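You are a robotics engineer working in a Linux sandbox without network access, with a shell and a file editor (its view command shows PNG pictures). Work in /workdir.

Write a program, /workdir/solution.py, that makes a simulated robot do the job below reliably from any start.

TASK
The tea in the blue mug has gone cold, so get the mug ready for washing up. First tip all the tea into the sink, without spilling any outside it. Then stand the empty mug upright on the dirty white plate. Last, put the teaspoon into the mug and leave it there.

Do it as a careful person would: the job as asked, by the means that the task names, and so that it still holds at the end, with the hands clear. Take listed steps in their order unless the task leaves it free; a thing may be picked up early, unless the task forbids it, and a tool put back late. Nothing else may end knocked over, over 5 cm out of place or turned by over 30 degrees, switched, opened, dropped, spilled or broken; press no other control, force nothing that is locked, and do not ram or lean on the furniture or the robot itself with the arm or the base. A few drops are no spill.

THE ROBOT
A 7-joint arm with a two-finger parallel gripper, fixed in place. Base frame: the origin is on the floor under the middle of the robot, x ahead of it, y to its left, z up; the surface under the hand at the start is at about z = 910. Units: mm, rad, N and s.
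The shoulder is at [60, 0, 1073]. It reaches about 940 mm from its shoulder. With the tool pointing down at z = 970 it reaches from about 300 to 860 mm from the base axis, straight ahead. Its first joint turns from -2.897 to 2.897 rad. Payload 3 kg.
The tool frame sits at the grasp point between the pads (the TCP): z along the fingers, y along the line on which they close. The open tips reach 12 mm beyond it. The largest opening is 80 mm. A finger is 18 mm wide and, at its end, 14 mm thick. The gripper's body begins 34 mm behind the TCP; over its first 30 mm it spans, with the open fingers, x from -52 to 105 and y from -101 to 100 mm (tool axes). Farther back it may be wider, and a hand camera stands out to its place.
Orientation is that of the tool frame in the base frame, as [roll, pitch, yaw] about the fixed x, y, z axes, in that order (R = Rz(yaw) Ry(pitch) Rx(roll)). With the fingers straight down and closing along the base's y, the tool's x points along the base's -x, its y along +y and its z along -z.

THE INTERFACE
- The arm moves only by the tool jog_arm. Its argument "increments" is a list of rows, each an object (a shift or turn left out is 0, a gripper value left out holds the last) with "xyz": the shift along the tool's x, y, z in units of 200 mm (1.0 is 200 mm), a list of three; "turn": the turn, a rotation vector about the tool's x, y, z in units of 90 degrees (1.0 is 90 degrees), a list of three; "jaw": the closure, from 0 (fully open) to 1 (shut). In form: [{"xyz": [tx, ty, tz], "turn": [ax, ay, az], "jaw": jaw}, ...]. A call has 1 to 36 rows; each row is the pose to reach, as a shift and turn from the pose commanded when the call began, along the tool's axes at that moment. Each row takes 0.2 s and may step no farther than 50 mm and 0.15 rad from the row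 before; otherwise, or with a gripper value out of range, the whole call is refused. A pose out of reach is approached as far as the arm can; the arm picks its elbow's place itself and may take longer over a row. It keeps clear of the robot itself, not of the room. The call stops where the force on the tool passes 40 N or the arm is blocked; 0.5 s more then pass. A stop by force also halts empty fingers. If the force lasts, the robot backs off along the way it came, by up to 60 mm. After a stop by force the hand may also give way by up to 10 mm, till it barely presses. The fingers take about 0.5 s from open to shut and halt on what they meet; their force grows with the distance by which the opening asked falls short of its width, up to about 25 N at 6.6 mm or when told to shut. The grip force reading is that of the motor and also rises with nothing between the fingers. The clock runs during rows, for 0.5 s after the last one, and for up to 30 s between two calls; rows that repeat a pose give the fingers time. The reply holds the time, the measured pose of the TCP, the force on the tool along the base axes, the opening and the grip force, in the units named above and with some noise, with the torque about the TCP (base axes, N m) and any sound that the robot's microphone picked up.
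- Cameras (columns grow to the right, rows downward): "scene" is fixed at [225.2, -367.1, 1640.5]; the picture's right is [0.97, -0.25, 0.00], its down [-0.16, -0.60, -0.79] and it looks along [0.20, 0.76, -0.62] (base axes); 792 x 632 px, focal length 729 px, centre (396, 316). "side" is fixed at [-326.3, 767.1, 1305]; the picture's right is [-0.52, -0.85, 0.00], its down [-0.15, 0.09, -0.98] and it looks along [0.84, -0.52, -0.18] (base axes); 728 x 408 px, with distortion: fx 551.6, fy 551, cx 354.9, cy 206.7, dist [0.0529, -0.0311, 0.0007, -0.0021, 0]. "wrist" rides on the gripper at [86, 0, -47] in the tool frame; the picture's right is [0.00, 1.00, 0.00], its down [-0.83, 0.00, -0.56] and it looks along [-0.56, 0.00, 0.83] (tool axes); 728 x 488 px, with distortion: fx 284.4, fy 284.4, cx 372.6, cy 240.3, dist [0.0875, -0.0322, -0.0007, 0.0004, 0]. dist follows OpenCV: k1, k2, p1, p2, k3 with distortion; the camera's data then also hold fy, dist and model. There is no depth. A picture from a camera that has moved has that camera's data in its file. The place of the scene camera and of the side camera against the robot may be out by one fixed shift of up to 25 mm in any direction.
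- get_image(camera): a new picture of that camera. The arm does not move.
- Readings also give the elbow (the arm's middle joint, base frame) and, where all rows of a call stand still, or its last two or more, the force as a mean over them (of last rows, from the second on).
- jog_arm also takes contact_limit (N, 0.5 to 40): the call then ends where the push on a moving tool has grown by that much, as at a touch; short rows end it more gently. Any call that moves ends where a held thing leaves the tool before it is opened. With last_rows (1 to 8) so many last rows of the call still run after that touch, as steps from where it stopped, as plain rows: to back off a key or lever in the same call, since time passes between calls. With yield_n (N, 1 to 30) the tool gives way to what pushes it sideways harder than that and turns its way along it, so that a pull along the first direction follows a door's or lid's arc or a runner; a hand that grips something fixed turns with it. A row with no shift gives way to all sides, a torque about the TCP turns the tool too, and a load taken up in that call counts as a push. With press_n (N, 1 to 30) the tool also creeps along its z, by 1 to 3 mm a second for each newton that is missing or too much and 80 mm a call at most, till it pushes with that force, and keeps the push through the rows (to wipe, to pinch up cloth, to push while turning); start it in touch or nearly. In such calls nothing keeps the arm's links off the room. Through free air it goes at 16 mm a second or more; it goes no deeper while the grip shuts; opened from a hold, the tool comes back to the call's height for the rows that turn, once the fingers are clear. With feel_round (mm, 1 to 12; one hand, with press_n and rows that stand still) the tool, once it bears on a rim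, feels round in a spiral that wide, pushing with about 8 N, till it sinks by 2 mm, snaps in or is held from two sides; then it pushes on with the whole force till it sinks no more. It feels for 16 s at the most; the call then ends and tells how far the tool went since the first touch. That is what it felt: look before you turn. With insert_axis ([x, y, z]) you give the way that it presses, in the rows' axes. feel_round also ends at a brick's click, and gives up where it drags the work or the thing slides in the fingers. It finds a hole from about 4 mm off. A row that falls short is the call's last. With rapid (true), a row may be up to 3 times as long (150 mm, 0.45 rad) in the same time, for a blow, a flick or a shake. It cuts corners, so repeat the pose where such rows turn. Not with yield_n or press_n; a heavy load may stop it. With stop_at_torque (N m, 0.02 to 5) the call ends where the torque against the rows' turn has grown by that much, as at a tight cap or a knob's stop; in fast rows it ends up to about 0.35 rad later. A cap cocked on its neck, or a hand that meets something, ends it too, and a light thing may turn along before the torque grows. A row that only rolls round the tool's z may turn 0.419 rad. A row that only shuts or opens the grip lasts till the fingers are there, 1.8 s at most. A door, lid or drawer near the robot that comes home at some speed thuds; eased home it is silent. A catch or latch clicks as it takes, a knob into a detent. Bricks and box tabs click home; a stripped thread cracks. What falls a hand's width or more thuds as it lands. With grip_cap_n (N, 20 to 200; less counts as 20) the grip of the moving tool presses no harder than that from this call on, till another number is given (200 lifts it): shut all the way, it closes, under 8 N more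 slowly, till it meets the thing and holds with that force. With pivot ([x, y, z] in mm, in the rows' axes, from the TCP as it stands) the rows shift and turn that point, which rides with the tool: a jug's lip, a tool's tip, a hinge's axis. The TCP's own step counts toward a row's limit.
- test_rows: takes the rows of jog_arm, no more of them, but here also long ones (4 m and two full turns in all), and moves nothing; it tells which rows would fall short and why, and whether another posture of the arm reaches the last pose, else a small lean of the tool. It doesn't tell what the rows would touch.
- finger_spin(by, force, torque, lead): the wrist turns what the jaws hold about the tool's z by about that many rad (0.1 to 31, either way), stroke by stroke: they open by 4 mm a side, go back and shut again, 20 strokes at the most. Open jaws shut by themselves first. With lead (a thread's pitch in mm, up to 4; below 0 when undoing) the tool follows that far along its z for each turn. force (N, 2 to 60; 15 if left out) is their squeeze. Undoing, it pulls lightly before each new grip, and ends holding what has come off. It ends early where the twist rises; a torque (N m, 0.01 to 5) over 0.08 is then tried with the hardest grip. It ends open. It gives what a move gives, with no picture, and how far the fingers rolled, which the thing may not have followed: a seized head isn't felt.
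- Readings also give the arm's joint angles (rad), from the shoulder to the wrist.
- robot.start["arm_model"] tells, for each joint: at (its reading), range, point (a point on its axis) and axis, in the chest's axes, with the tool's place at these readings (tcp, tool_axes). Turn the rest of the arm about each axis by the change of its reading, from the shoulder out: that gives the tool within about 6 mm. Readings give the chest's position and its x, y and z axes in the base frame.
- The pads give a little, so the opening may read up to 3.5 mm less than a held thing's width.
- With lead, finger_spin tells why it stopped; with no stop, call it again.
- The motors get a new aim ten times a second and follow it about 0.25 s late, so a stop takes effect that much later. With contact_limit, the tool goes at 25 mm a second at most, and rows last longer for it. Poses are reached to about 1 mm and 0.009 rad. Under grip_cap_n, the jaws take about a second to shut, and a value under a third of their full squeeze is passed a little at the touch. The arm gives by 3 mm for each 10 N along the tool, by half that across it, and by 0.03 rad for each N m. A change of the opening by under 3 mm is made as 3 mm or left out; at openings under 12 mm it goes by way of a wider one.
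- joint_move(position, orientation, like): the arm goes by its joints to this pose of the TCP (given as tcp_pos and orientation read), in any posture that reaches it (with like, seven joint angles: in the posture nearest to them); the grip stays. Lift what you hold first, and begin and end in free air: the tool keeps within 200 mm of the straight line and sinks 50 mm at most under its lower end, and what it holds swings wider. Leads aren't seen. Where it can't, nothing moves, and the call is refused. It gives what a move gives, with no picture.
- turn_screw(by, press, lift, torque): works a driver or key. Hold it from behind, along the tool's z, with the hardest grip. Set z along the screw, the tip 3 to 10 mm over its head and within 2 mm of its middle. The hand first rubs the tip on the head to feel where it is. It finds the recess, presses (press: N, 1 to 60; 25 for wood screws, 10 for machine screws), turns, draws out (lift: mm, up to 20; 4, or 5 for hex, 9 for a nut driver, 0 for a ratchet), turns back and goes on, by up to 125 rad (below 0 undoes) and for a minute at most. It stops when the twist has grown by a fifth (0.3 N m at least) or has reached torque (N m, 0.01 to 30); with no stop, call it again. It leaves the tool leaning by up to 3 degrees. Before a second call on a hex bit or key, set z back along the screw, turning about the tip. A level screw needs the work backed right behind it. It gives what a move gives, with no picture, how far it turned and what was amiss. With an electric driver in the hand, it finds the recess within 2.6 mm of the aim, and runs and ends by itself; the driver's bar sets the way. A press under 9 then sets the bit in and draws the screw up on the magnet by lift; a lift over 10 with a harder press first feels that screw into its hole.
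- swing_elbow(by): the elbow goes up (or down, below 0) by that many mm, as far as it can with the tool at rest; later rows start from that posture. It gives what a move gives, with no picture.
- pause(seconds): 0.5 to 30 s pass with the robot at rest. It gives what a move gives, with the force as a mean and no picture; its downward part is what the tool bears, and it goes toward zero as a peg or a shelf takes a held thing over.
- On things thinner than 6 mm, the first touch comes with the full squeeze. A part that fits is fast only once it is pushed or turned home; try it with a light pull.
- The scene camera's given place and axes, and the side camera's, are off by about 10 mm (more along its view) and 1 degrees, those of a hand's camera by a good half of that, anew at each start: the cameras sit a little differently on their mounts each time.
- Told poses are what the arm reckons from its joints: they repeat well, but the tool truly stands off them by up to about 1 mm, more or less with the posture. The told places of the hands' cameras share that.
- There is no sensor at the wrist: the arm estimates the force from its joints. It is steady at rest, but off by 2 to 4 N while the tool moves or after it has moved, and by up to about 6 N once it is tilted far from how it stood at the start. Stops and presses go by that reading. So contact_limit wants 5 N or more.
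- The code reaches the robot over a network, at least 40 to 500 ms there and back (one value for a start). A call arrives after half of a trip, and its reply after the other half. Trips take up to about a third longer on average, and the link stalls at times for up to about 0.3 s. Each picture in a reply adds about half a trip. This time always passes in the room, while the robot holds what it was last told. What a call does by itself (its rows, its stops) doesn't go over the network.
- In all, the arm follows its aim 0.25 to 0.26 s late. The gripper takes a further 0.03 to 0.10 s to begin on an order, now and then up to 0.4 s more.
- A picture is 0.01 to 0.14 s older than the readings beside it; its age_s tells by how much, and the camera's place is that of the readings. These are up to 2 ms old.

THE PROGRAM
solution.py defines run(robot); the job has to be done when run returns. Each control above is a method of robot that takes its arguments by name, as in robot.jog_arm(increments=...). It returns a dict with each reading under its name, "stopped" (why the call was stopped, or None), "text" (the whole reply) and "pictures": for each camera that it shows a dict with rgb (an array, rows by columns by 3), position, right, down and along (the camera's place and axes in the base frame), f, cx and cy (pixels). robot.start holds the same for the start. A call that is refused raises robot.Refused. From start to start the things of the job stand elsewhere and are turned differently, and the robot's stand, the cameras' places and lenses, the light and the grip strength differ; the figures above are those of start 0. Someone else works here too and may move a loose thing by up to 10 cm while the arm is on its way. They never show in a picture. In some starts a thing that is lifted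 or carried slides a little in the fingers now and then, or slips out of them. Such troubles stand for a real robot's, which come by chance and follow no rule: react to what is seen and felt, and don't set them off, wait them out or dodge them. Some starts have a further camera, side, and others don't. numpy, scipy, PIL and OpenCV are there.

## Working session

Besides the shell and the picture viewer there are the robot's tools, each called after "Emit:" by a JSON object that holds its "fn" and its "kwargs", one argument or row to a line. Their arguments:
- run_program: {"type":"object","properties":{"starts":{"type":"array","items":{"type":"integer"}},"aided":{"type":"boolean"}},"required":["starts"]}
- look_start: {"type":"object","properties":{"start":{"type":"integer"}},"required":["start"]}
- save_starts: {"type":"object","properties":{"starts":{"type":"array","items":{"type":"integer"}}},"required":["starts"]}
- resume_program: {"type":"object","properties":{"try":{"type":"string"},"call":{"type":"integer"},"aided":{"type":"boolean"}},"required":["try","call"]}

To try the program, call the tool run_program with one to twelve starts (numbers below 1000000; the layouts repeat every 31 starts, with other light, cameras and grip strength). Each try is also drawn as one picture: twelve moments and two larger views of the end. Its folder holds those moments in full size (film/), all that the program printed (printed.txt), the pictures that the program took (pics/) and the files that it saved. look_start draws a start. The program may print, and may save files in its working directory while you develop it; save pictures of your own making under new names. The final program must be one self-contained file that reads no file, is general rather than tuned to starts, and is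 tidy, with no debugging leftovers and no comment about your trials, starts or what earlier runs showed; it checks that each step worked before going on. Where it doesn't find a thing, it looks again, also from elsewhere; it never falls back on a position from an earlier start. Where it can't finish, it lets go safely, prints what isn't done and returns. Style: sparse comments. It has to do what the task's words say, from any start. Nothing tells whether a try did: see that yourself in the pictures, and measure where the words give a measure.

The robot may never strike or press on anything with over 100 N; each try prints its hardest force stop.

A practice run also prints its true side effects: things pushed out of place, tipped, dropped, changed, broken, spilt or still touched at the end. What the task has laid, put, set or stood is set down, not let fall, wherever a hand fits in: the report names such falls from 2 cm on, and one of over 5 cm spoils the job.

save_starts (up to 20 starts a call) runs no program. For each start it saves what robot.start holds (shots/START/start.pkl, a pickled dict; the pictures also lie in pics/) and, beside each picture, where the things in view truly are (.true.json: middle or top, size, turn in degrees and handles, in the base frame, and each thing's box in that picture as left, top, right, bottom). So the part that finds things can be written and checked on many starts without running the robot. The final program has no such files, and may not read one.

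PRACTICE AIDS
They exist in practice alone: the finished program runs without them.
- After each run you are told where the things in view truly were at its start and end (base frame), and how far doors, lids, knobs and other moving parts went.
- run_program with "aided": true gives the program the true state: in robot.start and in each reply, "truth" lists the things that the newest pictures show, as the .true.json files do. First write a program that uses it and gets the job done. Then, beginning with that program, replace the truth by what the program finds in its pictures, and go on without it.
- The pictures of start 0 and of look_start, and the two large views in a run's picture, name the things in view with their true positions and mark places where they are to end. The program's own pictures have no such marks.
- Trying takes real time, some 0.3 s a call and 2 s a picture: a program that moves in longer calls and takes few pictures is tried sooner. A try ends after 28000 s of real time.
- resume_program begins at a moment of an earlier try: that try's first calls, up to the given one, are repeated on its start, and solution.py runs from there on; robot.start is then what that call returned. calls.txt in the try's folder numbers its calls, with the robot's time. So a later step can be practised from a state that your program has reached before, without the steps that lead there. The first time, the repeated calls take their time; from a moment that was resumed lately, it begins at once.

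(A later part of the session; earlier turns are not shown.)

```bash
            aside = shifted(start, start[1] @ [x, y, -25])
            plan = self.room.on_counter(in_room(self.held, aside).foot, MUG_RADIUS) and arm.route(aside)
            if plan:
                views += self.unblocked([self.carry_mug(plan)])
        return self.spot_plate(views)

    def stand_mug(self):
        arm, room, doubted = self.arm, self.room, False
        for _ in range(5):
            plate = room.plate
            option, plan = self.choose(self.plate_settings(), "the plate")
            if not self.spot_plate_under_mug(self.carry_mug(plan)):
                spot = max(self.free_places(MUG_RADIUS + 10, plate)[:200], key=lambda place: gap(place, plate))
                self.rest_mug(spot)
                room.plate = None
                raise Failure("the plate is not where it was")
            if gap(room.plate, plate) > 8 or gap(arm.tcp, option.poses[0][0]) > 8:
                continue
            self.drive([straight(arm.pose, shifted(option.poses[0], room.plate - plate - 10 * UP))], step=10)
            lowered = self.touch_down(28)
            if lowered and (abs(lowered - 18) < 5 or doubted):
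                return self.release_mug()
            doubted = True
            self.drive([straight(arm.pose, option.poses[0])], step=10)
            self.check_mug()
        raise Failure("the mug doesn't come to stand on the plate")

    def release_mug(self):
        mug = in_room(self.held, self.arm.pose)
        self.room.mug = Mug(mug.foot, UP, unit(at_height(mug.ear, 0)))
        self.arm.grip(MUG_OPENING)
        self.hold(None)
        self.withdraw(62 * UP)
        self.spot_mug([self.look()])
        self.room.mug = self.room.mug or mug

    def free_places(self, radius, near):
        """Bare spots of the counter, the nearest first."""
        room, places = self.room, self.counter_places(20)
        free = room.on_counter(places, radius) & (room.local(places)[:, 0] > FLANGE[2] + radius)
        places = places[free & (room.distance(places + 8 * UP, ("counter",)) > radius + 8)]
        return places[np.argsort(np.linalg.norm(places - near, axis=1))]

    def rest_mug(self, near):
        """Stand the held mug on a bare spot where it can be gripped anew."""
        arm, options = self.arm, []
        self.withdraw(UP * max(COUNTER + CARRY_HEIGHT - in_room(self.held, arm.pose).foot[2], 1))
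        yaw = yaw_and_lean(arm.axes)[0]
        for place, turn in itertools.product(self.free_places(MUG_RADIUS + 6, near)[:60], (0, 0.6, -0.6)):
            pose = self.standing_pose(place, yaw + turn)
            if arm.clearance([pose, (at_height(pose[0], COUNTER + MUG_HEIGHT - GRIP_DEPTH), pose[1])], ("counter",)) > 12:
                options.append(Option(gap(place, near) / 50 + abs(turn), [shifted(pose, UP * CARRY_HEIGHT)]))
        self.drive(self.choose(options, "a bare spot")[1].legs, step=24, turn=0.1)
        if self.touch_down(CARRY_HEIGHT + 20) is None or not self.holding():
            raise Failure("the mug doesn't come to stand on the counter")
        self.release_mug()

    # ---- the spoon

    def find_spoon(self):
        """Look closely where the spoon was, then wherever an overview suggests."""
        room = self.room

        def guesses():
            yield room.spoon
            yield from self.spoon_guesses(self.overview(), 0.18)

        for guess in filter(None, guesses()):
            middle = at_height(spoon_point(guess, 70), COUNTER)
            view = self.look_down_on(middle, (240, 205, 170))
            room.spoon = self.spoon_guesses([view], 0.35, middle)[0]
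            if room.spoon:
                return
        raise Failure("the spoon is not found")

    def spoon_grips(self, spoon):
        """Best is the handle, with the hand leaning back and the bowl before the camera."""
        arm, options = self.arm, []
        for along, pitch, skew in itertools.product((42, 34, 52, 66, 80), (40, 50, 25, 10, -10, -35),
                                                    (0, 15, -15, 30, -30, 45, -45, 180, 160, 200, 140, 220)):
            askew = min(abs(skew), abs(skew - 180))
            for opening in (40, 32) if askew else (32, 20):
                grip = SpoonGrip(along, pitch, skew, opening)
                pose = spoon_pose(spoon, grip)
                room_left = arm.clearance([pose, shifted(pose, 32 * UP)], ("counter", "spoon"), opening)
                on_flange = self.room.local(pose[0])[0] - (opening / 2 + 14) * abs(pose[1][:, 1] @ self.room.axes[:, 0]) < FLANGE[2]
                if room_left > 3 and not (askew > 20 and along > 70):
                    cost = abs(along - 42) / 16 + abs(pitch - 40) / 25 + (2 + askew / 15) * bool(askew) + 0.8 * (opening < 30)
                    cost += max(14 - room_left, 0) / 3 + 4 * (skew > 90 or pitch < 10 or along > 55) + 2 * (on_flange and along < 50)
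                    options.append(Option(cost + arm.effort(pose), [shifted(pose, 32 * UP), pose], grip))
        return options

    def close_in_on_spoon(self):
        """Bring the open fingers over the spoon, looking on the way; the grip, or None if it has been moved."""
        arm, room, planned = self.arm, self.room, self.room.spoon
        arm.grip(20)
        grip = self.choose(self.spoon_grips(planned), "the spoon", touch=("counter", "spoon"))[0].detail
        arm.grip(grip.opening)
        for rise in (90, 32):
            plan = arm.route(shifted(spoon_pose(room.spoon, grip), rise * UP))
            if plan:
                self.drive(plan.legs)
                seen = self.spoon_guesses([self.look()], 0.3, spoon_point(planned, 70))[0]
                if seen is None:
                    return None
                room.spoon = seen
                if gap(seen.end, planned.end) > 14 or angle_between(seen.axis, planned.axis) > 8 * DEG:
                    return None
        return plan and grip

    def take_spoon(self):
        arm, room = self.arm, self.room
        for _ in range(4):
            self.find_spoon()
            grip = self.close_in_on_spoon()
            if grip:
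                break
            self.withdraw(60 * UP)
        else:
            raise Failure("the spoon doesn't stay in one place")
        self.drive([straight(arm.pose, shifted(spoon_pose(room.spoon, grip), 18 * UP))], step=10)
        lowered = self.touch_down(26)
        if lowered is None or lowered < 11:
            raise Failure("the fingers didn't reach the counter beside the spoon")
        arm.shift(UP)
        arm.grip(0)
        axis = unit(at_height(arm.axes[:, 0], 0)) * (1 if grip.skew < 90 else -1)
        level = COUNTER + np.interp(grip.along, SPOON_SHAPE[:, 0], SPOON_SHAPE[:, 2])
        self.gripped, self.along = in_tool(Spoon(at_height(arm.tcp - grip.along * axis, level), axis), arm.pose), grip.along
        if not 0.6 < arm.width < 10:
            self.missed.append(room.spoon.end)
            raise Failure("the fingers didn't close on the spoon's handle")
        self.hold(self.gripped)
        room.spoon = None
        self.withdraw(40 * UP)
        if grip.skew > 90 or grip.pitch < 10 or grip.along > 55:
            raise Failure("the spoon has to be laid in the open first")
        self.follow_spoon(self.look())

    def follow_spoon(self, view):
        """Note how the spoon sits in the fingers now; True if its tip is about where it was."""
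        if not self.holding():
            raise Failure("the spoon left the fingers")
        seen, score = held_spoon(view, self.gripped, self.along)
        if score < 0.2 or np.linalg.norm(spoon_point(seen, SPOON_LENGTH) - spoon_point(self.held, SPOON_LENGTH)) < 8:
            return True
        self.hold(seen)
        return False

    def insertions(self):
        """Poses with the spoon's tip beside the mug's opening, over it, and at its floor."""
        arm, mug, options = self.arm, self.room.mug, []
        tip = spoon_point(self.held, SPOON_LENGTH)
        pitch = math.atan2(self.held.axis[2], self.held.axis[0]) + SPOON_LEAN - math.pi / 2
        for yaw in np.arange(0, 360, 15) * DEG:
            axes, ahead = pointing_down(yaw, pitch), heading(yaw)
            top = mug.foot + UP * (MUG_HEIGHT + 18) - axes @ tip, axes
            low = mug.foot + 12 * ahead + UP * (MUG_FLOOR + 4) - axes @ tip, axes
            room_left = arm.clearance([top, low], ("mug", "plate", "counter"))
            if room_left > 4:
                cost = abs(wrap(yaw - bearing(-mug.foot))) + max(12 - room_left, 0) / 5
                options.append(Option(cost, [shifted(top, 45 * ahead), top, low]))
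        return options

    def put_in_spoon(self):
        arm, room = self.arm, self.room
        for _ in range(5):
            mug = room.mug
            option, plan = self.choose(self.insertions(), "the mug's opening", touch=("mug", "plate", "counter"))
            self.drive(plan.legs, step=32)
            view = self.look()
            steady = self.follow_spoon(view)
            self.spot_mug([view.without([spoon_balls(in_room(self.held, arm.pose))[:, :3]])])
            if room.mug is None or gap(room.mug.foot, mug.foot) > 15:
                room.mug = room.mug or mug
                raise Failure("the mug is not where it was left")
            room.mug = mug
            if steady:
                self.drive([straight(arm.pose, option.poses[1])], step=25)
                if self.follow_spoon(self.look()):
                    break
        else:
            raise Failure("the spoon doesn't keep still in the fingers")
        arm.move([straight(arm.pose, option.poses[2])], step=8, contact_limit=7)
        if not self.holding() or arm.tcp[2] > option.poses[2][0][2] + 30:
            self.withdraw(option.poses[1][0] - arm.tcp)
            raise Failure("the spoon didn't go down into the mug")
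        spoon = in_room(self.held, arm.pose)
        arm.grip(22)
        self.hold(None)
        self.withdraw(-60 * arm.axes[:, 2])
        room.spoon = Spoon(mug.foot + 55 * unit(at_height(-spoon.axis, 0)) + 135 * UP, spoon.axis)

    def lay_spoon(self):
        """Lay the held spoon on a bare spot where the best grip fits."""
        arm, room, options = self.arm, self.room, []
        pitch = np.clip(math.atan(self.held.axis[2] / self.held.axis[0]) / DEG, -35, 50)
        present = SpoonGrip(self.along, pitch, 0 if self.gripped.axis[0] > 0 else 180, 24)
        for place, yaw in itertools.product(self.free_places(30, arm.tcp)[::3], np.arange(0, 360, 30) * DEG):
            spoon = Spoon(place - 70 * heading(yaw), heading(yaw))
            line = spoon_point(spoon, np.linspace(0, SPOON_LENGTH, 8)[:, None]) + 8 * UP
            if len(options) > 40 or room.distance(line, ("counter",)).min() < 30 or not room.on_counter(line, 45).all():
                continue
            pose, best = spoon_pose(spoon, present), spoon_pose(spoon, SpoonGrip(42, 40, 0, 32))
            if arm.clearance([pose, best, shifted(best, 90 * UP)], ("counter",), 32, np.empty((0, 4))) > 16:
                cost = gap(place, arm.tcp) / 80 + arm.effort(pose) + arm.effort(best)
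                options.append(Option(cost, [shifted(pose, 45 * UP)], spoon))
        option, plan = self.choose(options, "a bare spot")
        self.drive(plan.legs, step=30)
        if self.touch_down(55) is None:
            raise Failure("the spoon doesn't come to lie on the counter")
        arm.shift(UP)
        arm.grip(24)
        self.hold(None)
        room.spoon = option.detail
        self.withdraw(60 * UP)

    # ---- after a setback

    def free_hand(self):
        """Set down what is held, or note where it fell, and lift the empty hand."""
        arm, room = self.arm, self.room
        if room is None:
            return
        if self.holding():
            return self.rest_mug(in_room(self.held, arm.pose).foot) if isinstance(self.held, Mug) else self.lay_spoon()
        lost = self.held and in_room(self.held, arm.pose)
        self.hold(None)
        if arm.width > 0.6 and arm.reply["gripper_force"] > 10:
            arm.grip(min(arm.width + 28, 80))
        if arm.tcp[2] < COUNTER + 130:
            self.withdraw(UP * (COUNTER + 135 - arm.tcp[2]))
        if isinstance(lost, Mug) and room.on_counter(lost.foot):
            room.mug = Mug(at_height(lost.foot, COUNTER), UP, unit(at_height(lost.ear, 0)))
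        if isinstance(lost, Spoon):
            room.spoon = Spoon(at_height(lost.end, COUNTER), unit(at_height(lost.axis, 0)))


def run(robot):
    job = Job(robot)
    for job.setbacks in range(TRIES):
        try:
            if job.setbacks:
                job.free_hand()
            job.work()
            return
        except (Failure, robot.Refused) as trouble:
            print(f"Setback: {trouble}")
    try:
        job.free_hand()
    except (Failure, robot.Refused) as trouble:
        print(f"The hand could not be freed: {trouble}")
    print("Not done: " + "; ".join(job.undone()))
E
cat > debug.py <<'E'


import pickle, time, sys
np.set_printoptions(precision=1, suppress=True)
LOG = []
_look = Job.look
def look(self):
    r = self.robot.get_image(camera="wrist")
    f = sys._getframe(1); tag = f.f_code.co_name + '<' + f.f_back.f_code.co_name
    LOG.append(dict(tag=tag, cam='wrist', tool=self.arm.pose, width=self.arm.width, truth=r.get('truth'), clock=self.arm.reply['clock'],
                    mount=self.mount, held=self.held, gripped=self.gripped, along=self.along, joints=self.arm.joints,
                    room=self.room and (self.room.origin, self.room.yaw, self.room.mug and tuple(self.room.mug), self.room.plate, self.room.spoon and tuple(self.room.spoon))))
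    for k in ('held', 'gripped'):
        LOG[-1][k] = LOG[-1][k] and tuple(LOG[-1][k])
    pickle.dump(LOG, open('log.pkl', 'wb'))
    if self.surveyed and not hasattr(self, 'saved'):
        self.saved = pickle.dump(self.room.clutter, open('clutter.pkl', 'wb'))
    return View(r["pictures"]["wrist"], self.arm.pose, self.arm.width).remount(self.mount)
Job.look = look
TRACE = open('trace.txt', 'w')
def say(*a): print(len(LOG), *a, file=TRACE, flush=True)
def trace(name, fmt):
    f = globals()[name]
    def g(*a, **k):
        r = f(*a, **k); say('   ', name, fmt(r, a)); return r
    globals()[name] = g
trace('fit_room', lambda r, a: f'{r[0].origin} {r[1]:.2f}')
trace('fit_mount', lambda r, a: f'{r[0]} {r[1]} {r[2]:.2f}')
trace('standing_mug', lambda r, a: f'{r[0]} {r[1]:.2f}')
trace('find_plate', lambda r, a: f'{r[0]} {r[1]:.2f}')
trace('find_spoons', lambda r, a: ' '.join(f'{s.end + 70 * s.axis} {bearing(s.axis) / DEG:.0f} {c:.2f};' for s, c in r[:2]))
trace('held_mug', lambda r, a: f'{r[0].foot - a[1].foot} {r[0].axis[:2] / DEG} {r[1]:.2f} w{a[0].opening}')
trace('held_spoon', lambda r, a: f'{spoon_point(r[0], 140) - spoon_point(a[1], 140)} {r[1]:.2f} w{a[0].opening}')
trace('leaning_spoon', lambda r, a: f'{r[1]:.2f}')
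def method(name, fmt=None):
    f = getattr(Job, name)
    def g(self, *a, **k):
        t = time.time()
        if not fmt: say(name, 't', self.arm.reply['clock'])
        try:
            r = f(self, *a, **k)
        except Failure as e:
            say(' FAIL in', name, e, 'tcp', self.room and self.room.local(self.arm.tcp), 'w', self.arm.width); raise
        if fmt: say('  ', name, fmt(self, r, a), '%.0fs' % (time.time() - t))
        return r
    setattr(Job, name, g)
for n in 'survey search take_mug pour stand_mug inspect take_spoon find_spoon put_in_spoon lay_spoon rest_mug free_hand overview'.split(): method(n)
method('choose', lambda s, r, a: f'{a[1]} n={len(a[0])} cost {r[0].cost:.1f} legs {len(r[1].legs)} clear {r[1].clearance:.0f} ' + (str(r[0].detail) if isinstance(r[0].detail, SpoonGrip) else ''))
method('touch_down', lambda s, r, a: f'{r} z {s.arm.tcp[2]}')
E
cat > build.sh <<'E'
#!/bin/bash
cd /workdir; if [ "$1" = final ]; then cat src/*.py > solution.py; else cat src/*.py debug.py > solution.py; fi; python -c "import ast;ast.parse(open('solution.py').read())"
E
chmod +x build.sh; mv src/g_gclutter.py src/g_more_clutter.py; ls src; ./build.sh; python -m pyflakes solution.py 2>&1 | head
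```

```text
a_head.py
b_room.py
c_arm.py
d_view.py
e_sink.py
f_mug.py
g_flat.py
g_more_clutter.py
h_held.py
i_job.py
python3.13: No module named pyflakes
```

Emit:
{"fn": "run_program", "kwargs": {
  "starts": [16],
  "aided": true
}}

```text
start 16: the program ran to its end; ended at 217 s after 108 calls; force stops 0; side effects: none; picture: runs/016_start16/film.png
truly, at the start (base frame, mm): mug middle [344.0, 348.0, 957.0], turned -140.0 degrees; sink bowl middle [257.0, 708.0, 752.0], turned -45.0 degrees; side plate middle [483.0, 224.0, 920.0], turned 120.0 degrees; teaspoon middle [518.0, 471.0, 917.0], turned 97.0 degrees; tap spout middle [367.0, 818.0, 1182.0], turned to 0.0 degrees (shut 0.0, open 60.0)
truly, at the end (base frame, mm): mug middle [497.0, 213.0, 964.0], turned -32.0 degrees; sink bowl middle [257.0, 708.0, 752.0], turned -45.0 degrees; side plate middle [483.0, 224.0, 920.0], turned 120.0 degrees; teaspoon middle [502.0, 228.0, 987.0], turned -164.0 degrees; dish brush middle [672.0, 460.0, 930.0], turned 135.0 degrees; lid middle [832.0, 139.0, 1111.0], turned -40.0 degrees; long life milk carton middle [832.0, 139.0, 1011.0], turned -40.0 degrees; steel milk jug middle [716.0, 0.0, 965.0], turned -145.0 degrees; lid middle [832.0, 393.0, 1017.0], turned -45.0 degrees; tea tin middle [832.0, 393.0, 966.0], turned -45.0 degrees; washing-up liquid middle [740.0, 542.0, 1022.0], turned -35.0 degrees; soap pump middle [594.0, 630.0, 1037.0], slid to -0.0 (shut 0.0, open 13.0)
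truly, parts that move: tap spout turns from 0 (shut) to 60 (open) degrees: 0 at the start, 0 to 0 on the way, 0 at the end; soap pump slides from 0 (shut) to 13 (open) mm: -0 at the start, -0 to -0 on the way, -0 at the end; tap lever turns from 0 (shut) to 40 (open) degrees: 0 at the start, 0 to 0 on the way, 0 at the end
Setback: the mug slid in the fingers
```

```bash
cd /workdir && cat runs/016_start16/trace.txt
```

```text
1     fit_room [260.3 712.1 910. ] 0.80
1 survey t 8.4
1    choose a lookout n=1 cost 0.0 legs 1 clear 108  0s
2    choose a lookout n=1 cost 0.0 legs 1 clear 56  0s
3    choose a lookout n=1 cost 0.0 legs 1 clear 44  0s
4    choose a lookout n=1 cost 0.0 legs 1 clear 143  0s
5    choose a lookout n=1 cost 0.0 legs 1 clear 106  0s
6    choose a lookout n=1 cost 0.0 legs 1 clear 112  0s
7    choose a lookout n=1 cost 0.0 legs 1 clear 166  0s
8    choose a lookout n=1 cost 0.0 legs 1 clear 142  0s
9     fit_mount [357.8 358.2 910. ] [-3.4  1.2  2.7 -0.8 -0.6  0.5] 0.83
9     fit_room [258.9 707.9 910. ] 0.81
9     standing_mug [357.8 358.2 910. ] 0.83
9     find_plate [483.4 223.5 910. ] 0.88
9     find_spoons [517.5 470.9 910. ] 96 0.71; [514.5 558.5 910. ] -93 0.24;
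9 take_mug t 30.8
9    choose the mug n=17 cost 0.8 legs 1 clear 20  0s
10     standing_mug [357.5 358.9 910. ] 0.78
10     standing_mug [357.5 358.9 910. ] 0.78
11     standing_mug [357.9 359.  910. ] 0.84
11     standing_mug [357.9 359.  910. ] 0.84
11     fit_mount [358.  358.4 910. ] [-4.1  1.4  2.7 -0.8 -0.7  0.4] 0.83
12     held_mug [-0.2 -0.1 -0.3] [-0.1 -0.1] 0.91 w36.1
13     held_mug [-0.1  0.8 -0. ] [ 0.3 -0.9] 0.93 w6.0
14     held_mug [0.3 1.2 0.4] [-0.2 -1.3] 0.93 w6.0
14 pour t 59.6
15     held_mug [1.2 1.5 0.4] [-0.1 -1.5] 0.95 w6.0
16     held_mug [1.4 2.2 1.4] [-0.7 -2.1] 0.93 w6.0
17     held_mug [0.5 3.1 2.7] [-1.4 -2.8] 0.95 w6.0
18     held_mug [-0.1  3.   0.7] [-0.2 -2.8] 0.91 w6.0
19     held_mug [-0.6  1.9  0. ] [-0.  -1.8] 0.94 w6.0
20     held_mug [0.1 3.4 1.4] [-0.7 -3.1] 0.92 w6.0
20 stand_mug t 98.4
20    choose the plate n=36 cost 0.2 legs 2 clear 14  0s
21     held_mug [-0.2  3.3  1.1] [-0.4 -3.1] 0.92 w6.0
22     held_mug [0.1 2.5 2.6] [-1.5 -2.3] 0.86 w6.0
23     held_mug [-0.7  2.4  4.6] [ 0.5 -2.2] 0.74 w6.0
24     held_mug [-1.8  1.6  9. ] [ 0.9 -1.4] 0.78 w6.0
24  FAIL in stand_mug the mug slid in the fingers tcp [ 497.2 -222.4   99.1] w 6.0
24 free_hand t 109.5
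24 rest_mug t 109.5
24    choose a bare spot n=156 cost 3.0 legs 1 clear 5  0s
24    touch_down 33.0 z 976.5 10s
25     standing_mug [414.1 357.3 910. ] 0.82
25     standing_mug [414.1 357.3 910. ] 0.82
25 take_mug t 120.8
25    choose the mug n=16 cost 0.7 legs 1 clear 20  0s
26     standing_mug [413.9 357.2 910. ] 0.80
26     standing_mug [413.9 357.2 910. ] 0.80
27     standing_mug [413.9 357.  910. ] 0.80
27     standing_mug [414. 357. 910.] 0.80
27     fit_mount [413.2 358.  910. ] [-4.1  2.2  3.3 -0.7 -0.8  0.4] 0.81
28     held_mug [-0.1 -0.1 -1.4] [ 0.9 -0.1] 0.85 w35.9
29     held_mug [0.1 1.7 1.1] [-0.6 -1.7] 0.92 w4.6
30     held_mug [0.7 2.  1.5] [-0.5 -2. ] 0.91 w4.6
30 stand_mug t 134.7
30    choose the plate n=36 cost 0.0 legs 2 clear 14  0s
31     held_mug [0.6 2.4 1.4] [-0.2 -2.3] 0.89 w4.6
32     held_mug [1.2 2.  1.8] [-1.1 -1.9] 0.89 w4.6
33     held_mug [0.8 1.6 0.8] [-0.2 -1.6] 0.94 w4.6
33     find_plate [482.4 223.7 910. ] 0.96
33    touch_down 17.100000000000023 z 982.8 7s
34     standing_mug [481.  223.1 916. ] 0.82
34     standing_mug [481.  223.1 916. ] 0.82
34 inspect t 149.2
34    choose a view from above n=72 cost 0.2 legs 1 clear 14  0s
35     standing_mug [548.3 158.6 910. ] 0.15
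35     standing_mug [481.6 223.  916. ] 0.96
35     find_plate [483.2 223.9 910. ] 0.87
35     leaning_spoon -0.02
35 take_spoon t 152.3
35 find_spoon t 152.3
35    choose a view from above n=60 cost 0.2 legs 2 clear 17  0s
36     find_spoons [515.  471.2 910. ] 96 0.56; [627.7 669.4 910. ] -114 0.23;
36    choose the spoon n=378 cost 3.8 legs 1 clear 27 SpoonGrip(along=42, pitch=25, skew=0, opening=32) 0s
37     find_spoons [518.2 471.6 910. ] 96 0.84; [525.4 402.3 910. ] 99 0.21;
38     find_spoons [518.2 468.8 910. ] 96 0.88; [509.5 553.6 910. ] -84 0.15;
38    touch_down 18.399999999999977 z 924.7 4s
39     held_spoon [ 2.7  0.  -1.2] 0.45 w6.7
39 put_in_spoon t 184.9
39    choose the mug's opening n=22 cost 0.2 legs 2 clear 17  0s
40     held_spoon [-2.1 -0.   4.1] 0.40 w6.4
40     standing_mug [483.4 222.8 916. ] 0.59
41     held_spoon [-2.1 -0.   4.1] 0.38 w6.4
41 inspect t 213.3
41    choose a view from above n=60 cost 0.1 legs 1 clear 14  0s
42     standing_mug [561.2 213.6 910. ] 0.36
42     standing_mug [482.3 222.5 916. ] 0.95
42     find_plate [483.5 223.9 910. ] 0.94
42     leaning_spoon 0.44
```

View /workdir/runs/016_start16/film.png

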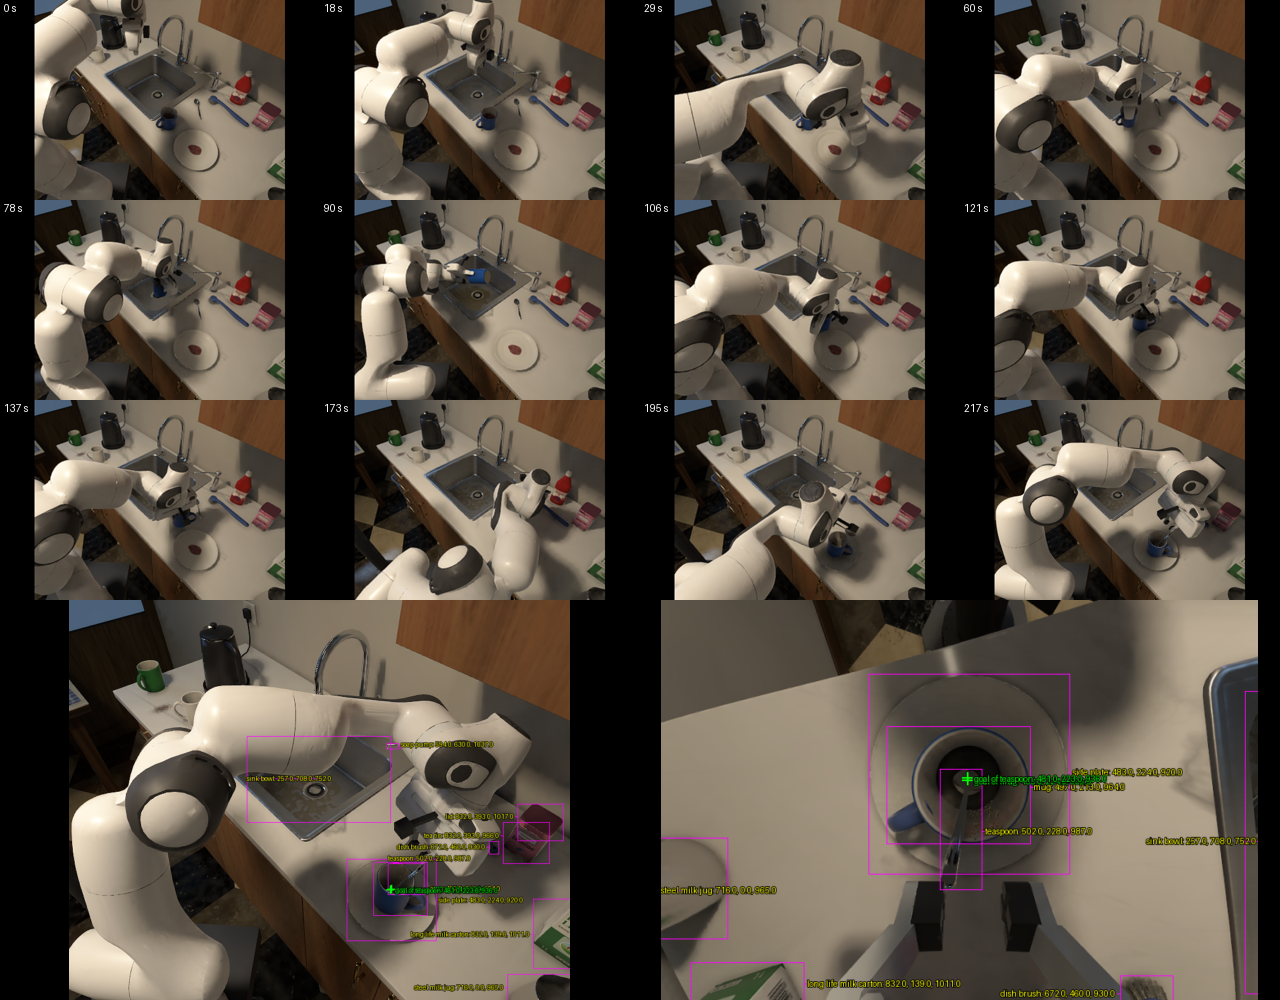

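```bash
cd /workdir && ls && cat build.sh && wc -l src/*.py debug.py && cat src/a_head.py src/b_room.py src/c_arm.py
```

```text
aided1.py
base.py
build.sh
debug.py
dev.py
ex1.py
ex2.py
ex3.py
ex4.py
ex5.py
ex6.py
ex7.py
geo.py
kin.py
mont.py
pics
runs
shots
solution.py
src
start0
t_dim.py
t_held.py
t_hs.py
t_hs2.py
t_log.py
t_mug.py
t_plate.py
t_pour.py
t_sink.py
t_sp0.py
t_sp1.py
t_sp2.py
t_sp3.py
t_sp4.py
t_spoon.py
t_stereo.py
tab.py
v
#!/bin/bash
cd /workdir; if [ "$1" = final ]; then cat src/*.py > solution.py; else cat src/*.py debug.py > solution.py; fi; python -c "import ast;ast.parse(open('solution.py').read())"
  108 src/a_head.py
   67 src/b_room.py
  241 src/c_arm.py
   92 src/d_view.py
   79 src/e_sink.py
  125 src/f_mug.py
  113 src/g_flat.py
   54 src/g_more_clutter.py
  108 src/h_held.py
  666 src/i_job.py
   49 debug.py
 1702 total
"""Tip the tea into the sink, stand the mug on the plate, put the teaspoon into the mug."""
import copy
import itertools
import math
from collections import namedtuple

import cv2
import numpy as np
from scipy import ndimage
from scipy.optimize import least_squares
from scipy.spatial import cKDTree
from scipy.spatial.transform import Rotation

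DEG = math.pi / 180
UP = np.array([0.0, 0.0, 1.0])
COUNTER = 910.0

# Sizes of the things, in mm.
MUG_RADIUS, MUG_HEIGHT, MUG_WALL, MUG_FLOOR = 39.0, 95.0, 4.5, 8.0
MUG_EAR = np.array([[50, 85], [62, 81], [70, 72], [73, 60], [70, 48], [62, 37], [51, 29]], float)
PLATE_RADIUS, PLATE_HEIGHT, PLATE_FLOOR = 99.0, 20.0, 6.0
SPOON_LENGTH = 140.0
# From the handle's end: distance, half width and height as it lies.
SPOON_SHAPE = np.array([[0, 1, 3], [4, 4.2, 3], [20, 4.4, 2], [40, 3.9, 5.5], [60, 3.1, 9], [80, 2.1, 12.5], [93, 2.2, 12],
                        [96, 3.2, 10], [98, 6.3, 10], [101, 9.4, 10], [107, 13, 9], [116, 14.3, 9], [125, 13.2, 8],
                        [133, 9.6, 8], [138, 5.8, 8], [141, 2, 8]])

# The fitted kitchen, from the middle of the sink: x to the right, y to the back, z above the counter.
BASIN = (-214, -190, 214, 187)
FLANGE = (-251, -223, 251, 282)
FRONT_EDGE, BACK_WALL, SIDE_WALL = -318, 308, 900
COUNTER_BOXES = np.array([
    [[-2000, FRONT_EDGE, -900], [BASIN[0], BACK_WALL, 2]],
    [[BASIN[2], FRONT_EDGE, -900], [SIDE_WALL, BACK_WALL, 0]],
    [[FLANGE[0], FRONT_EDGE, -900], [FLANGE[2], BASIN[1], 4]],
    [[FLANGE[0], BASIN[3], -900], [FLANGE[2], BACK_WALL, 4]],
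    [[BASIN[0], BASIN[1], -900], [BASIN[2], BASIN[3], -150]]], float)
WALL_BOXES = np.array([
    [[-2000, BACK_WALL, -900], [2000, 900, 2000]],
    [[SIDE_WALL, -2000, -900], [2000, 900, 2000]],
    [[265, -35, 470], [SIDE_WALL, BACK_WALL, 1500]]], float)
PIPES = [
    (27, [[0, 218, 0], [0, 218, 280]]),
    (18, [[0, 218, 280], [0, 195, 338], [0, 135, 360], [0, 72, 338], [0, 45, 280], [0, 37, 225]]),
    (16, [[0, 220, 60], [58, 222, 60], [66, 224, 160]]),
    (24, [[314, 204, 0], [314, 204, 135]]),
    (9, [[314, 204, 140], [222, 104, 137]])]

# foot: middle of the base; axis: toward the opening; ear: toward the handle.
Mug = namedtuple("Mug", "foot axis ear")
# end: end of the handle; axis: toward the bowl.
Spoon = namedtuple("Spoon", "end axis")


class Failure(Exception):
    pass


def unit(v):
    return np.asarray(v, float) / (np.linalg.norm(v) + 1e-12)


def heading(angle):
    return np.array([math.cos(angle), math.sin(angle), 0.0])


def bearing(v):
    return math.atan2(v[1], v[0])


def wrap(angle):
    return (angle + math.pi) % (2 * math.pi) - math.pi


def angle_between(a, b):
    return math.acos(np.clip(unit(a) @ unit(b), -1, 1))


def gap(a, b):
    """Distance between two points as seen from above."""
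    return math.hypot(a[0] - b[0], a[1] - b[1])


def at_height(point, z):
    return np.array([point[0], point[1], z], float)


def turned(rotvec):
    return Rotation.from_rotvec(np.asarray(rotvec, float)).as_matrix()


def rotvec_of(matrix):
    return Rotation.from_matrix(matrix).as_rotvec()


def swing(a, b):
    """Shortest rotation vector that takes direction a to direction b."""
    return unit(np.cross(a, b)) * angle_between(a, b)


def pointing_down(yaw, pitch=0.0):
    """Tool axes with x at this yaw and the fingers pitched from straight down toward x."""
    c, s = math.cos(yaw), math.sin(yaw)
    return np.array([[c, s, 0], [s, -c, 0], [0, 0, -1.0]]) @ turned([0, pitch, 0])


def grid(*ranges):
    return np.stack(np.meshgrid(*ranges, indexing="ij"), -1).astype(float)


# ---------------------------------------------------------------- room

def box_distance(points, boxes):
    excess = np.maximum(boxes[:, 0] - points[:, None], points[:, None] - boxes[:, 1])
    return (np.linalg.norm(np.maximum(excess, 0), axis=2) + np.minimum(excess.max(2), 0)).min(1)


def line_distance(points, corners):
    a, step = corners[:-1], np.diff(corners, axis=0)
    offset = points[:, None] - a
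    along = np.clip((offset * step).sum(2) / (step * step).sum(1), 0, 1)
    return np.linalg.norm(offset - along[..., None] * step, axis=2).min(1)


def cylinder_distance(points, foot, axis, radius, height):
    along = (points - foot) @ axis
    side = np.linalg.norm(points - foot - along[:, None] * axis, axis=1) - radius
    end = np.maximum(-along, along - height)
    return np.hypot(np.maximum(side, 0), np.maximum(end, 0)) + np.minimum(np.maximum(side, end), 0)


def ear_points(mug):
    return mug.foot + MUG_EAR[:, :1] * mug.ear + MUG_EAR[:, 1:] * mug.axis


class Room:
    """The kitchen in the robot's frame, with the things last seen standing in it."""

    def __init__(self, x, y, yaw):
        self.origin, self.yaw = np.array([x, y, COUNTER]), yaw
        self.axes = turned([0, 0, yaw])
        self.mug = self.plate = self.spoon = None
        self.set_clutter([])

    def set_clutter(self, things):
        self.clutter = things
        self.clutter_tree = cKDTree(np.vstack(things)) if things else None

    def local(self, points):
        return (np.asarray(points, float) - self.origin) @ self.axes

    def world(self, points):
        return np.asarray(points, float) @ self.axes.T + self.origin

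    def on_counter(self, points, margin=0.0):
        x, y = np.moveaxis(self.local(points)[..., :2], -1, 0)
        basin = (x > BASIN[0] - margin) & (x < BASIN[2] + margin) & (y > BASIN[1] - margin)
        return (y > FRONT_EDGE + margin) & (y < BACK_WALL - margin) & (x < SIDE_WALL - margin) & ~basin

    def distance(self, points, ignore=()):
        local = self.local(points)
        found = [box_distance(local, WALL_BOXES)]
        found += [line_distance(local, np.array(pipe, float)) - radius for radius, pipe in PIPES]
        if "counter" not in ignore:
            found.append(box_distance(local, COUNTER_BOXES))
        if self.clutter and "clutter" not in ignore:
            found.append(self.clutter_tree.query(points, distance_upper_bound=150)[0] - 2)
        if self.mug is not None and "mug" not in ignore:
            found.append(cylinder_distance(points, self.mug.foot, self.mug.axis, MUG_RADIUS, MUG_HEIGHT))
            found.append(line_distance(points, ear_points(self.mug)) - 8)
        if self.plate is not None and "plate" not in ignore:
            found.append(cylinder_distance(points, self.plate, UP, PLATE_RADIUS, PLATE_HEIGHT))
        if self.spoon is not None and "spoon" not in ignore:
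            found.append(line_distance(points, self.spoon.end + np.outer([0, SPOON_LENGTH], self.spoon.axis)) - 9)
        return np.min(found, axis=0)


# ---------------------------------------------------------------- arm

def balls(radius, points):
    points = np.reshape(points, (-1, 3))
    return np.c_[points, np.full(len(points), radius)]


HAND_BALLS = np.vstack([
    balls(11, grid([-12, 12], np.linspace(-91, 91, 13), [-46])),
    balls(13, grid([-17, 17], np.linspace(-89, 89, 11), [-70, -100])),
    balls(10, grid([-43], [-16, 0, 16], [-46, -66, -86])),
    balls(8, [[40, 0, -86], [55, 0, -78], [70, 0, -70]]),
    balls(23, [[93, 0, -57]]),
    balls(28, [[25, -58, -128]]),
    balls(48, [[0, 0, -135], [0, 0, -170]]),
    balls(54, [[0, 0, -207], [0, 0, -245]])])
# Along the forearm and along the wrist's pitch axis, from the wrist; then the radius.
FOREARM_BALLS = np.array([[0, 0, 56], [0, 75, 55], [-60, 85, 45], [-120, 75, 45], [-200, 25, 62], [-290, 0, 64]], float)


def finger_balls(opening):
    side = np.array([[7, 5, 8], [7, -6, 8], [12, -17, 9], [17, -28, 10]], float)
    return np.array([[x, sign * (opening / 2 + y), z, radius]
                     for y, z, radius in side for sign in (-1, 1) for x in (-3, 3)])


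def mug_balls(mug):
    across = np.cross(mug.axis, mug.ear)
    ring = [33 * (math.cos(a) * mug.ear + math.sin(a) * across) for a in np.arange(12) * 30 * DEG]
    wall = [mug.foot + r + h * mug.axis for r in ring for h in (7, 34, 61, 88)]
    return np.vstack([balls(7, wall), balls(8, ear_points(mug))])


def spoon_balls(spoon):
    return np.vstack([balls(6, spoon.end + np.outer(np.arange(5, 95, 12), spoon.axis)),
                      balls(13, spoon.end + np.outer([105, 116, 127], spoon.axis))])


def yaw_and_lean(axes):
    lean = swing(-UP, axes[:, 2])
    return bearing((turned(-lean) @ axes)[:, 0]), lean


def straight(start, goal, laps=0):
    """A leg maps 0..1 to a pose (position, axes); this one goes straight, with laps extra full turns."""
    (yaw0, lean0), (yaw1, lean1) = yaw_and_lean(start[1]), yaw_and_lean(goal[1])
    spin = wrap(yaw1 - yaw0) + 2 * math.pi * laps
    return lambda u: (start[0] + u * (goal[0] - start[0]),
                      turned(lean0 + u * (lean1 - lean0)) @ pointing_down(yaw0 + u * spin))


def shifted(pose, by):
    return pose[0] + by, pose[1]


def steps_needed(leg, step, turn):
    poses = [leg(u) for u in np.linspace(0, 1, 9)]
    return 8 * max(max(np.linalg.norm(b[0] - a[0]) / step, np.linalg.norm(rotvec_of(a[1].T @ b[1])) / turn)
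                   for a, b in zip(poses, poses[1:]))


class Chain:
    """The arm's kinematics, from the model that the robot gives."""

    def __init__(self, start):
        model, chest = start["arm_model"], np.array(start["chest position"])
        self.zero = np.array(model["at"])
        self.low, self.high = np.array(model["range"]).T
        self.points = np.array(model["point"]) + chest
        self.axes = np.array([unit(a) for a in model["axis"]])
        self.tcp = np.array(model["tcp"]) + chest
        self.tool = Rotation.from_matrix(np.array(model["tool_axes"]).T).as_matrix()

    def forward(self, joints):
        turns = turned(self.axes * (joints - self.zero)[:, None])
        total, shift = np.eye(3), np.zeros(3)
        points, axes = np.empty((7, 3)), np.empty((7, 3))
        for i in range(7):
            points[i], axes[i] = total @ self.points[i] + shift, total @ self.axes[i]
            total = total @ turns[i]
            shift = points[i] - total @ self.points[i]
        return total @ self.tcp + shift, total @ self.tool, points, axes

    def follow(self, joints, pose):
        """Joints nearest to the given ones that reach the pose well inside their ranges, or None."""
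        for _ in range(10):
            tcp, tool, points, axes = self.forward(joints)
            error = np.r_[(pose[0] - tcp) / 300, rotvec_of(pose[1] @ tool.T)]
            if np.abs(error).max() < 2e-3:
                return joints
            free = np.ones(7)
            jacobian = np.vstack([np.cross(axes, tcp - points).T / 300, axes.T])
            for _ in range(3):
                part = jacobian * free
                step = part.T @ np.linalg.solve(part @ part.T + 1e-3 * np.eye(6), error)
                stuck = ((joints + step > self.high - 0.06) & (step > 0)) | ((joints + step < self.low + 0.06) & (step < 0))
                if not stuck.any():
                    break
                free[stuck] = 0
            joints = joints + step * ~stuck * min(1, 0.25 / (np.abs(step).max() + 1e-9))
        return None

    def forearm_balls(self, joints):
        _, _, points, axes = self.forward(joints)
        return np.c_[points[5] + FOREARM_BALLS[:, :2] @ axes[4:6], FOREARM_BALLS[:, 2]]


Plan = namedtuple("Plan", "legs pose joints clearance")


class Arm:
    def __init__(self, robot):
        self.robot, self.chain = robot, Chain(robot.start)
        self.room = None
        self.load = np.empty((0, 4))
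        self.read(robot.start)

    def read(self, reply):
        self.reply = reply
        self.tcp = np.array(reply["tcp_pos"], float)
        self.axes = Rotation.from_euler("xyz", reply["orientation"]).as_matrix()
        self.joints = np.array(reply["joint angles"], float)
        self.width = reply["width"]

    @property
    def pose(self):
        return self.tcp, self.axes

    def here(self):
        return Plan([], self.pose, self.joints, math.inf)

    def clearance(self, poses, touch=(), opening=None, load=None):
        """Least room round the hand at these poses; fingers and load may meet what touch names."""
        tips = np.vstack([finger_balls(self.width if opening is None else opening), self.load if load is None else load])
        least = math.inf
        for shape, ignore in ((HAND_BALLS, ()), (tips, touch)):
            centres = np.vstack([tcp + shape[:, :3] @ axes.T for tcp, axes in poses])
            least = min(least, (self.room.distance(centres, ignore) - np.tile(shape[:, 3], len(poses))).min())
        return least

    def extend(self, plan, leg, **shape):
        """The plan with one more leg, or None where the joints can't follow it."""
        if plan is None:
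            return None
        poses = [leg(u) for u in np.linspace(0, 1, 2 + int(steps_needed(leg, 22, 0.13)))]
        joints, links = plan.joints, []
        for pose in poses[1:]:
            joints = self.chain.follow(joints, pose)
            if joints is None:
                return None
            links.append(self.chain.forearm_balls(joints))
        links = np.vstack(links)
        clearance = min(plan.clearance, self.clearance(poses[1:], **shape),
                        (self.room.distance(links[:, :3]) - links[:, 3]).min())
        return Plan(plan.legs + [leg], poses[-1], joints, clearance)

    def direct(self, plan, goal, **shape):
        return plan and self.extend(plan, straight(plan.pose, goal), **shape)

    def wrist_roll(self, pose):
        """Roughly the last joint's angle, from the middle of its range, after the shorter turn to this pose."""
        spin = wrap(yaw_and_lean(pose[1])[0] - yaw_and_lean(self.axes)[0])
        return self.joints[6] - (self.chain.low[6] + self.chain.high[6]) / 2 + wrap(bearing(pose[0]) - bearing(self.tcp)) - spin

    def effort(self, pose):
        """A cost for turning the wrist to this pose, high near the ends of its range."""
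        roll = wrap(self.wrist_roll(pose))
        return 0.25 * abs(roll - self.wrist_roll(self.pose)) + 3 * max(abs(roll) - 2.2, 0)

    def route(self, goal, enough=18.0, **shape):
        """A way through free air to the goal: straight if that is clear, else higher or round the front."""
        start = self.here()
        first, last = start.pose, goal
        ends = [self.clearance([pose], **shape) for pose in (first, last)]
        if ends[1] < 3:
            return None
        enough = min(enough, min(ends) - 1)
        roll = self.wrist_roll(last)
        laps = [n for n in sorted((0, -1, 1), key=lambda n: abs(roll - 2 * math.pi * n)) if abs(roll - 2 * math.pi * n) < 4.2]
        best = None
        for corners, n in itertools.product(self.detours(first, last), laps):
            legs, pose = [], first
            for point, turns in corners:
                after = (point, last[1] if turns else pose[1])
                legs.append(straight(pose, after, n if turns else 0))
                pose = after
            plan = start
            for leg in legs:
                plan = self.extend(plan, leg, **shape)
            if plan is not None and plan.clearance >= enough:
                return plan
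            if plan is not None and (best is None or plan.clearance > best.clearance):
                best = plan
        return best if best is not None and best.clearance >= min(enough, 6) else None

    def detours(self, first, last):
        """Corner points of possible routes; the flag marks the leg on which the hand turns."""
        a, b = first[0], last[0]
        yield [(b, True)]
        top = max(a[2], b[2])
        for z in (top, top + 18, top + 45, top + 110):
            corners = [(at_height(a, z), False), (at_height(b, z), True), (b, False)]
            yield [c for c, before in zip(corners, [a] + [c[0] for c in corners]) if c[1] or np.linalg.norm(c[0] - before) > 1]
        for height in (160, 230):
            open_air = self.room.world([np.clip(self.room.local((a + b) / 2)[0], 150, 480), -170, height])
            yield [(open_air, True), (b, False)]
            yield [(open_air, False), (b, True)]
            if max(a[2], b[2]) < open_air[2]:
                yield [(at_height(a, open_air[2]), False), (open_air, False), (open_air, True),
                       (at_height(b, open_air[2]), False), (b, False)]

    def rows(self, poses):
        return [{"xyz": (self.axes.T @ (tcp - self.tcp) / 200).tolist(),
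                 "turn": (rotvec_of(self.axes.T @ axes) / (math.pi / 2)).tolist()} for tcp, axes in poses]

    def move(self, legs, step=42.0, turn=0.13, **options):
        """Run the legs with gentle starts and stops; False if the arm was stopped or fell short."""
        for leg in legs:
            rows = steps_needed(leg, step, turn) * math.pi / 2
            calls = 1 + int(rows / 36)
            eased = (1 - np.cos(np.linspace(0, math.pi, 2 + int(rows / calls))[1:])) / 2
            for call in range(calls):
                poses = [leg((call + u) / calls) for u in eased]
                lag = self.tcp - leg(call / calls)[0], rotvec_of(self.axes @ leg(call / calls)[1].T)
                poses = [(tcp + (1 - u) * lag[0], turned((1 - u) * lag[1]) @ axes) for (tcp, axes), u in zip(poses, eased)]
                self.read(self.robot.jog_arm(increments=self.rows(poses), **options))
                if self.reply["stopped"] or np.linalg.norm(self.tcp - poses[-1][0]) > 10 \
                        or np.linalg.norm(rotvec_of(self.axes.T @ poses[-1][1])) > 0.08:
                    return False
        return True

    def shift(self, by, **options):
        return self.move([straight(self.pose, shifted(self.pose, by))], **options)

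    def grip(self, opening):
        self.read(self.robot.jog_arm(increments=[{"jaw": 1 - opening / 80}] * 4))

    def wait(self, seconds):
        self.read(self.robot.pause(seconds=seconds))
```

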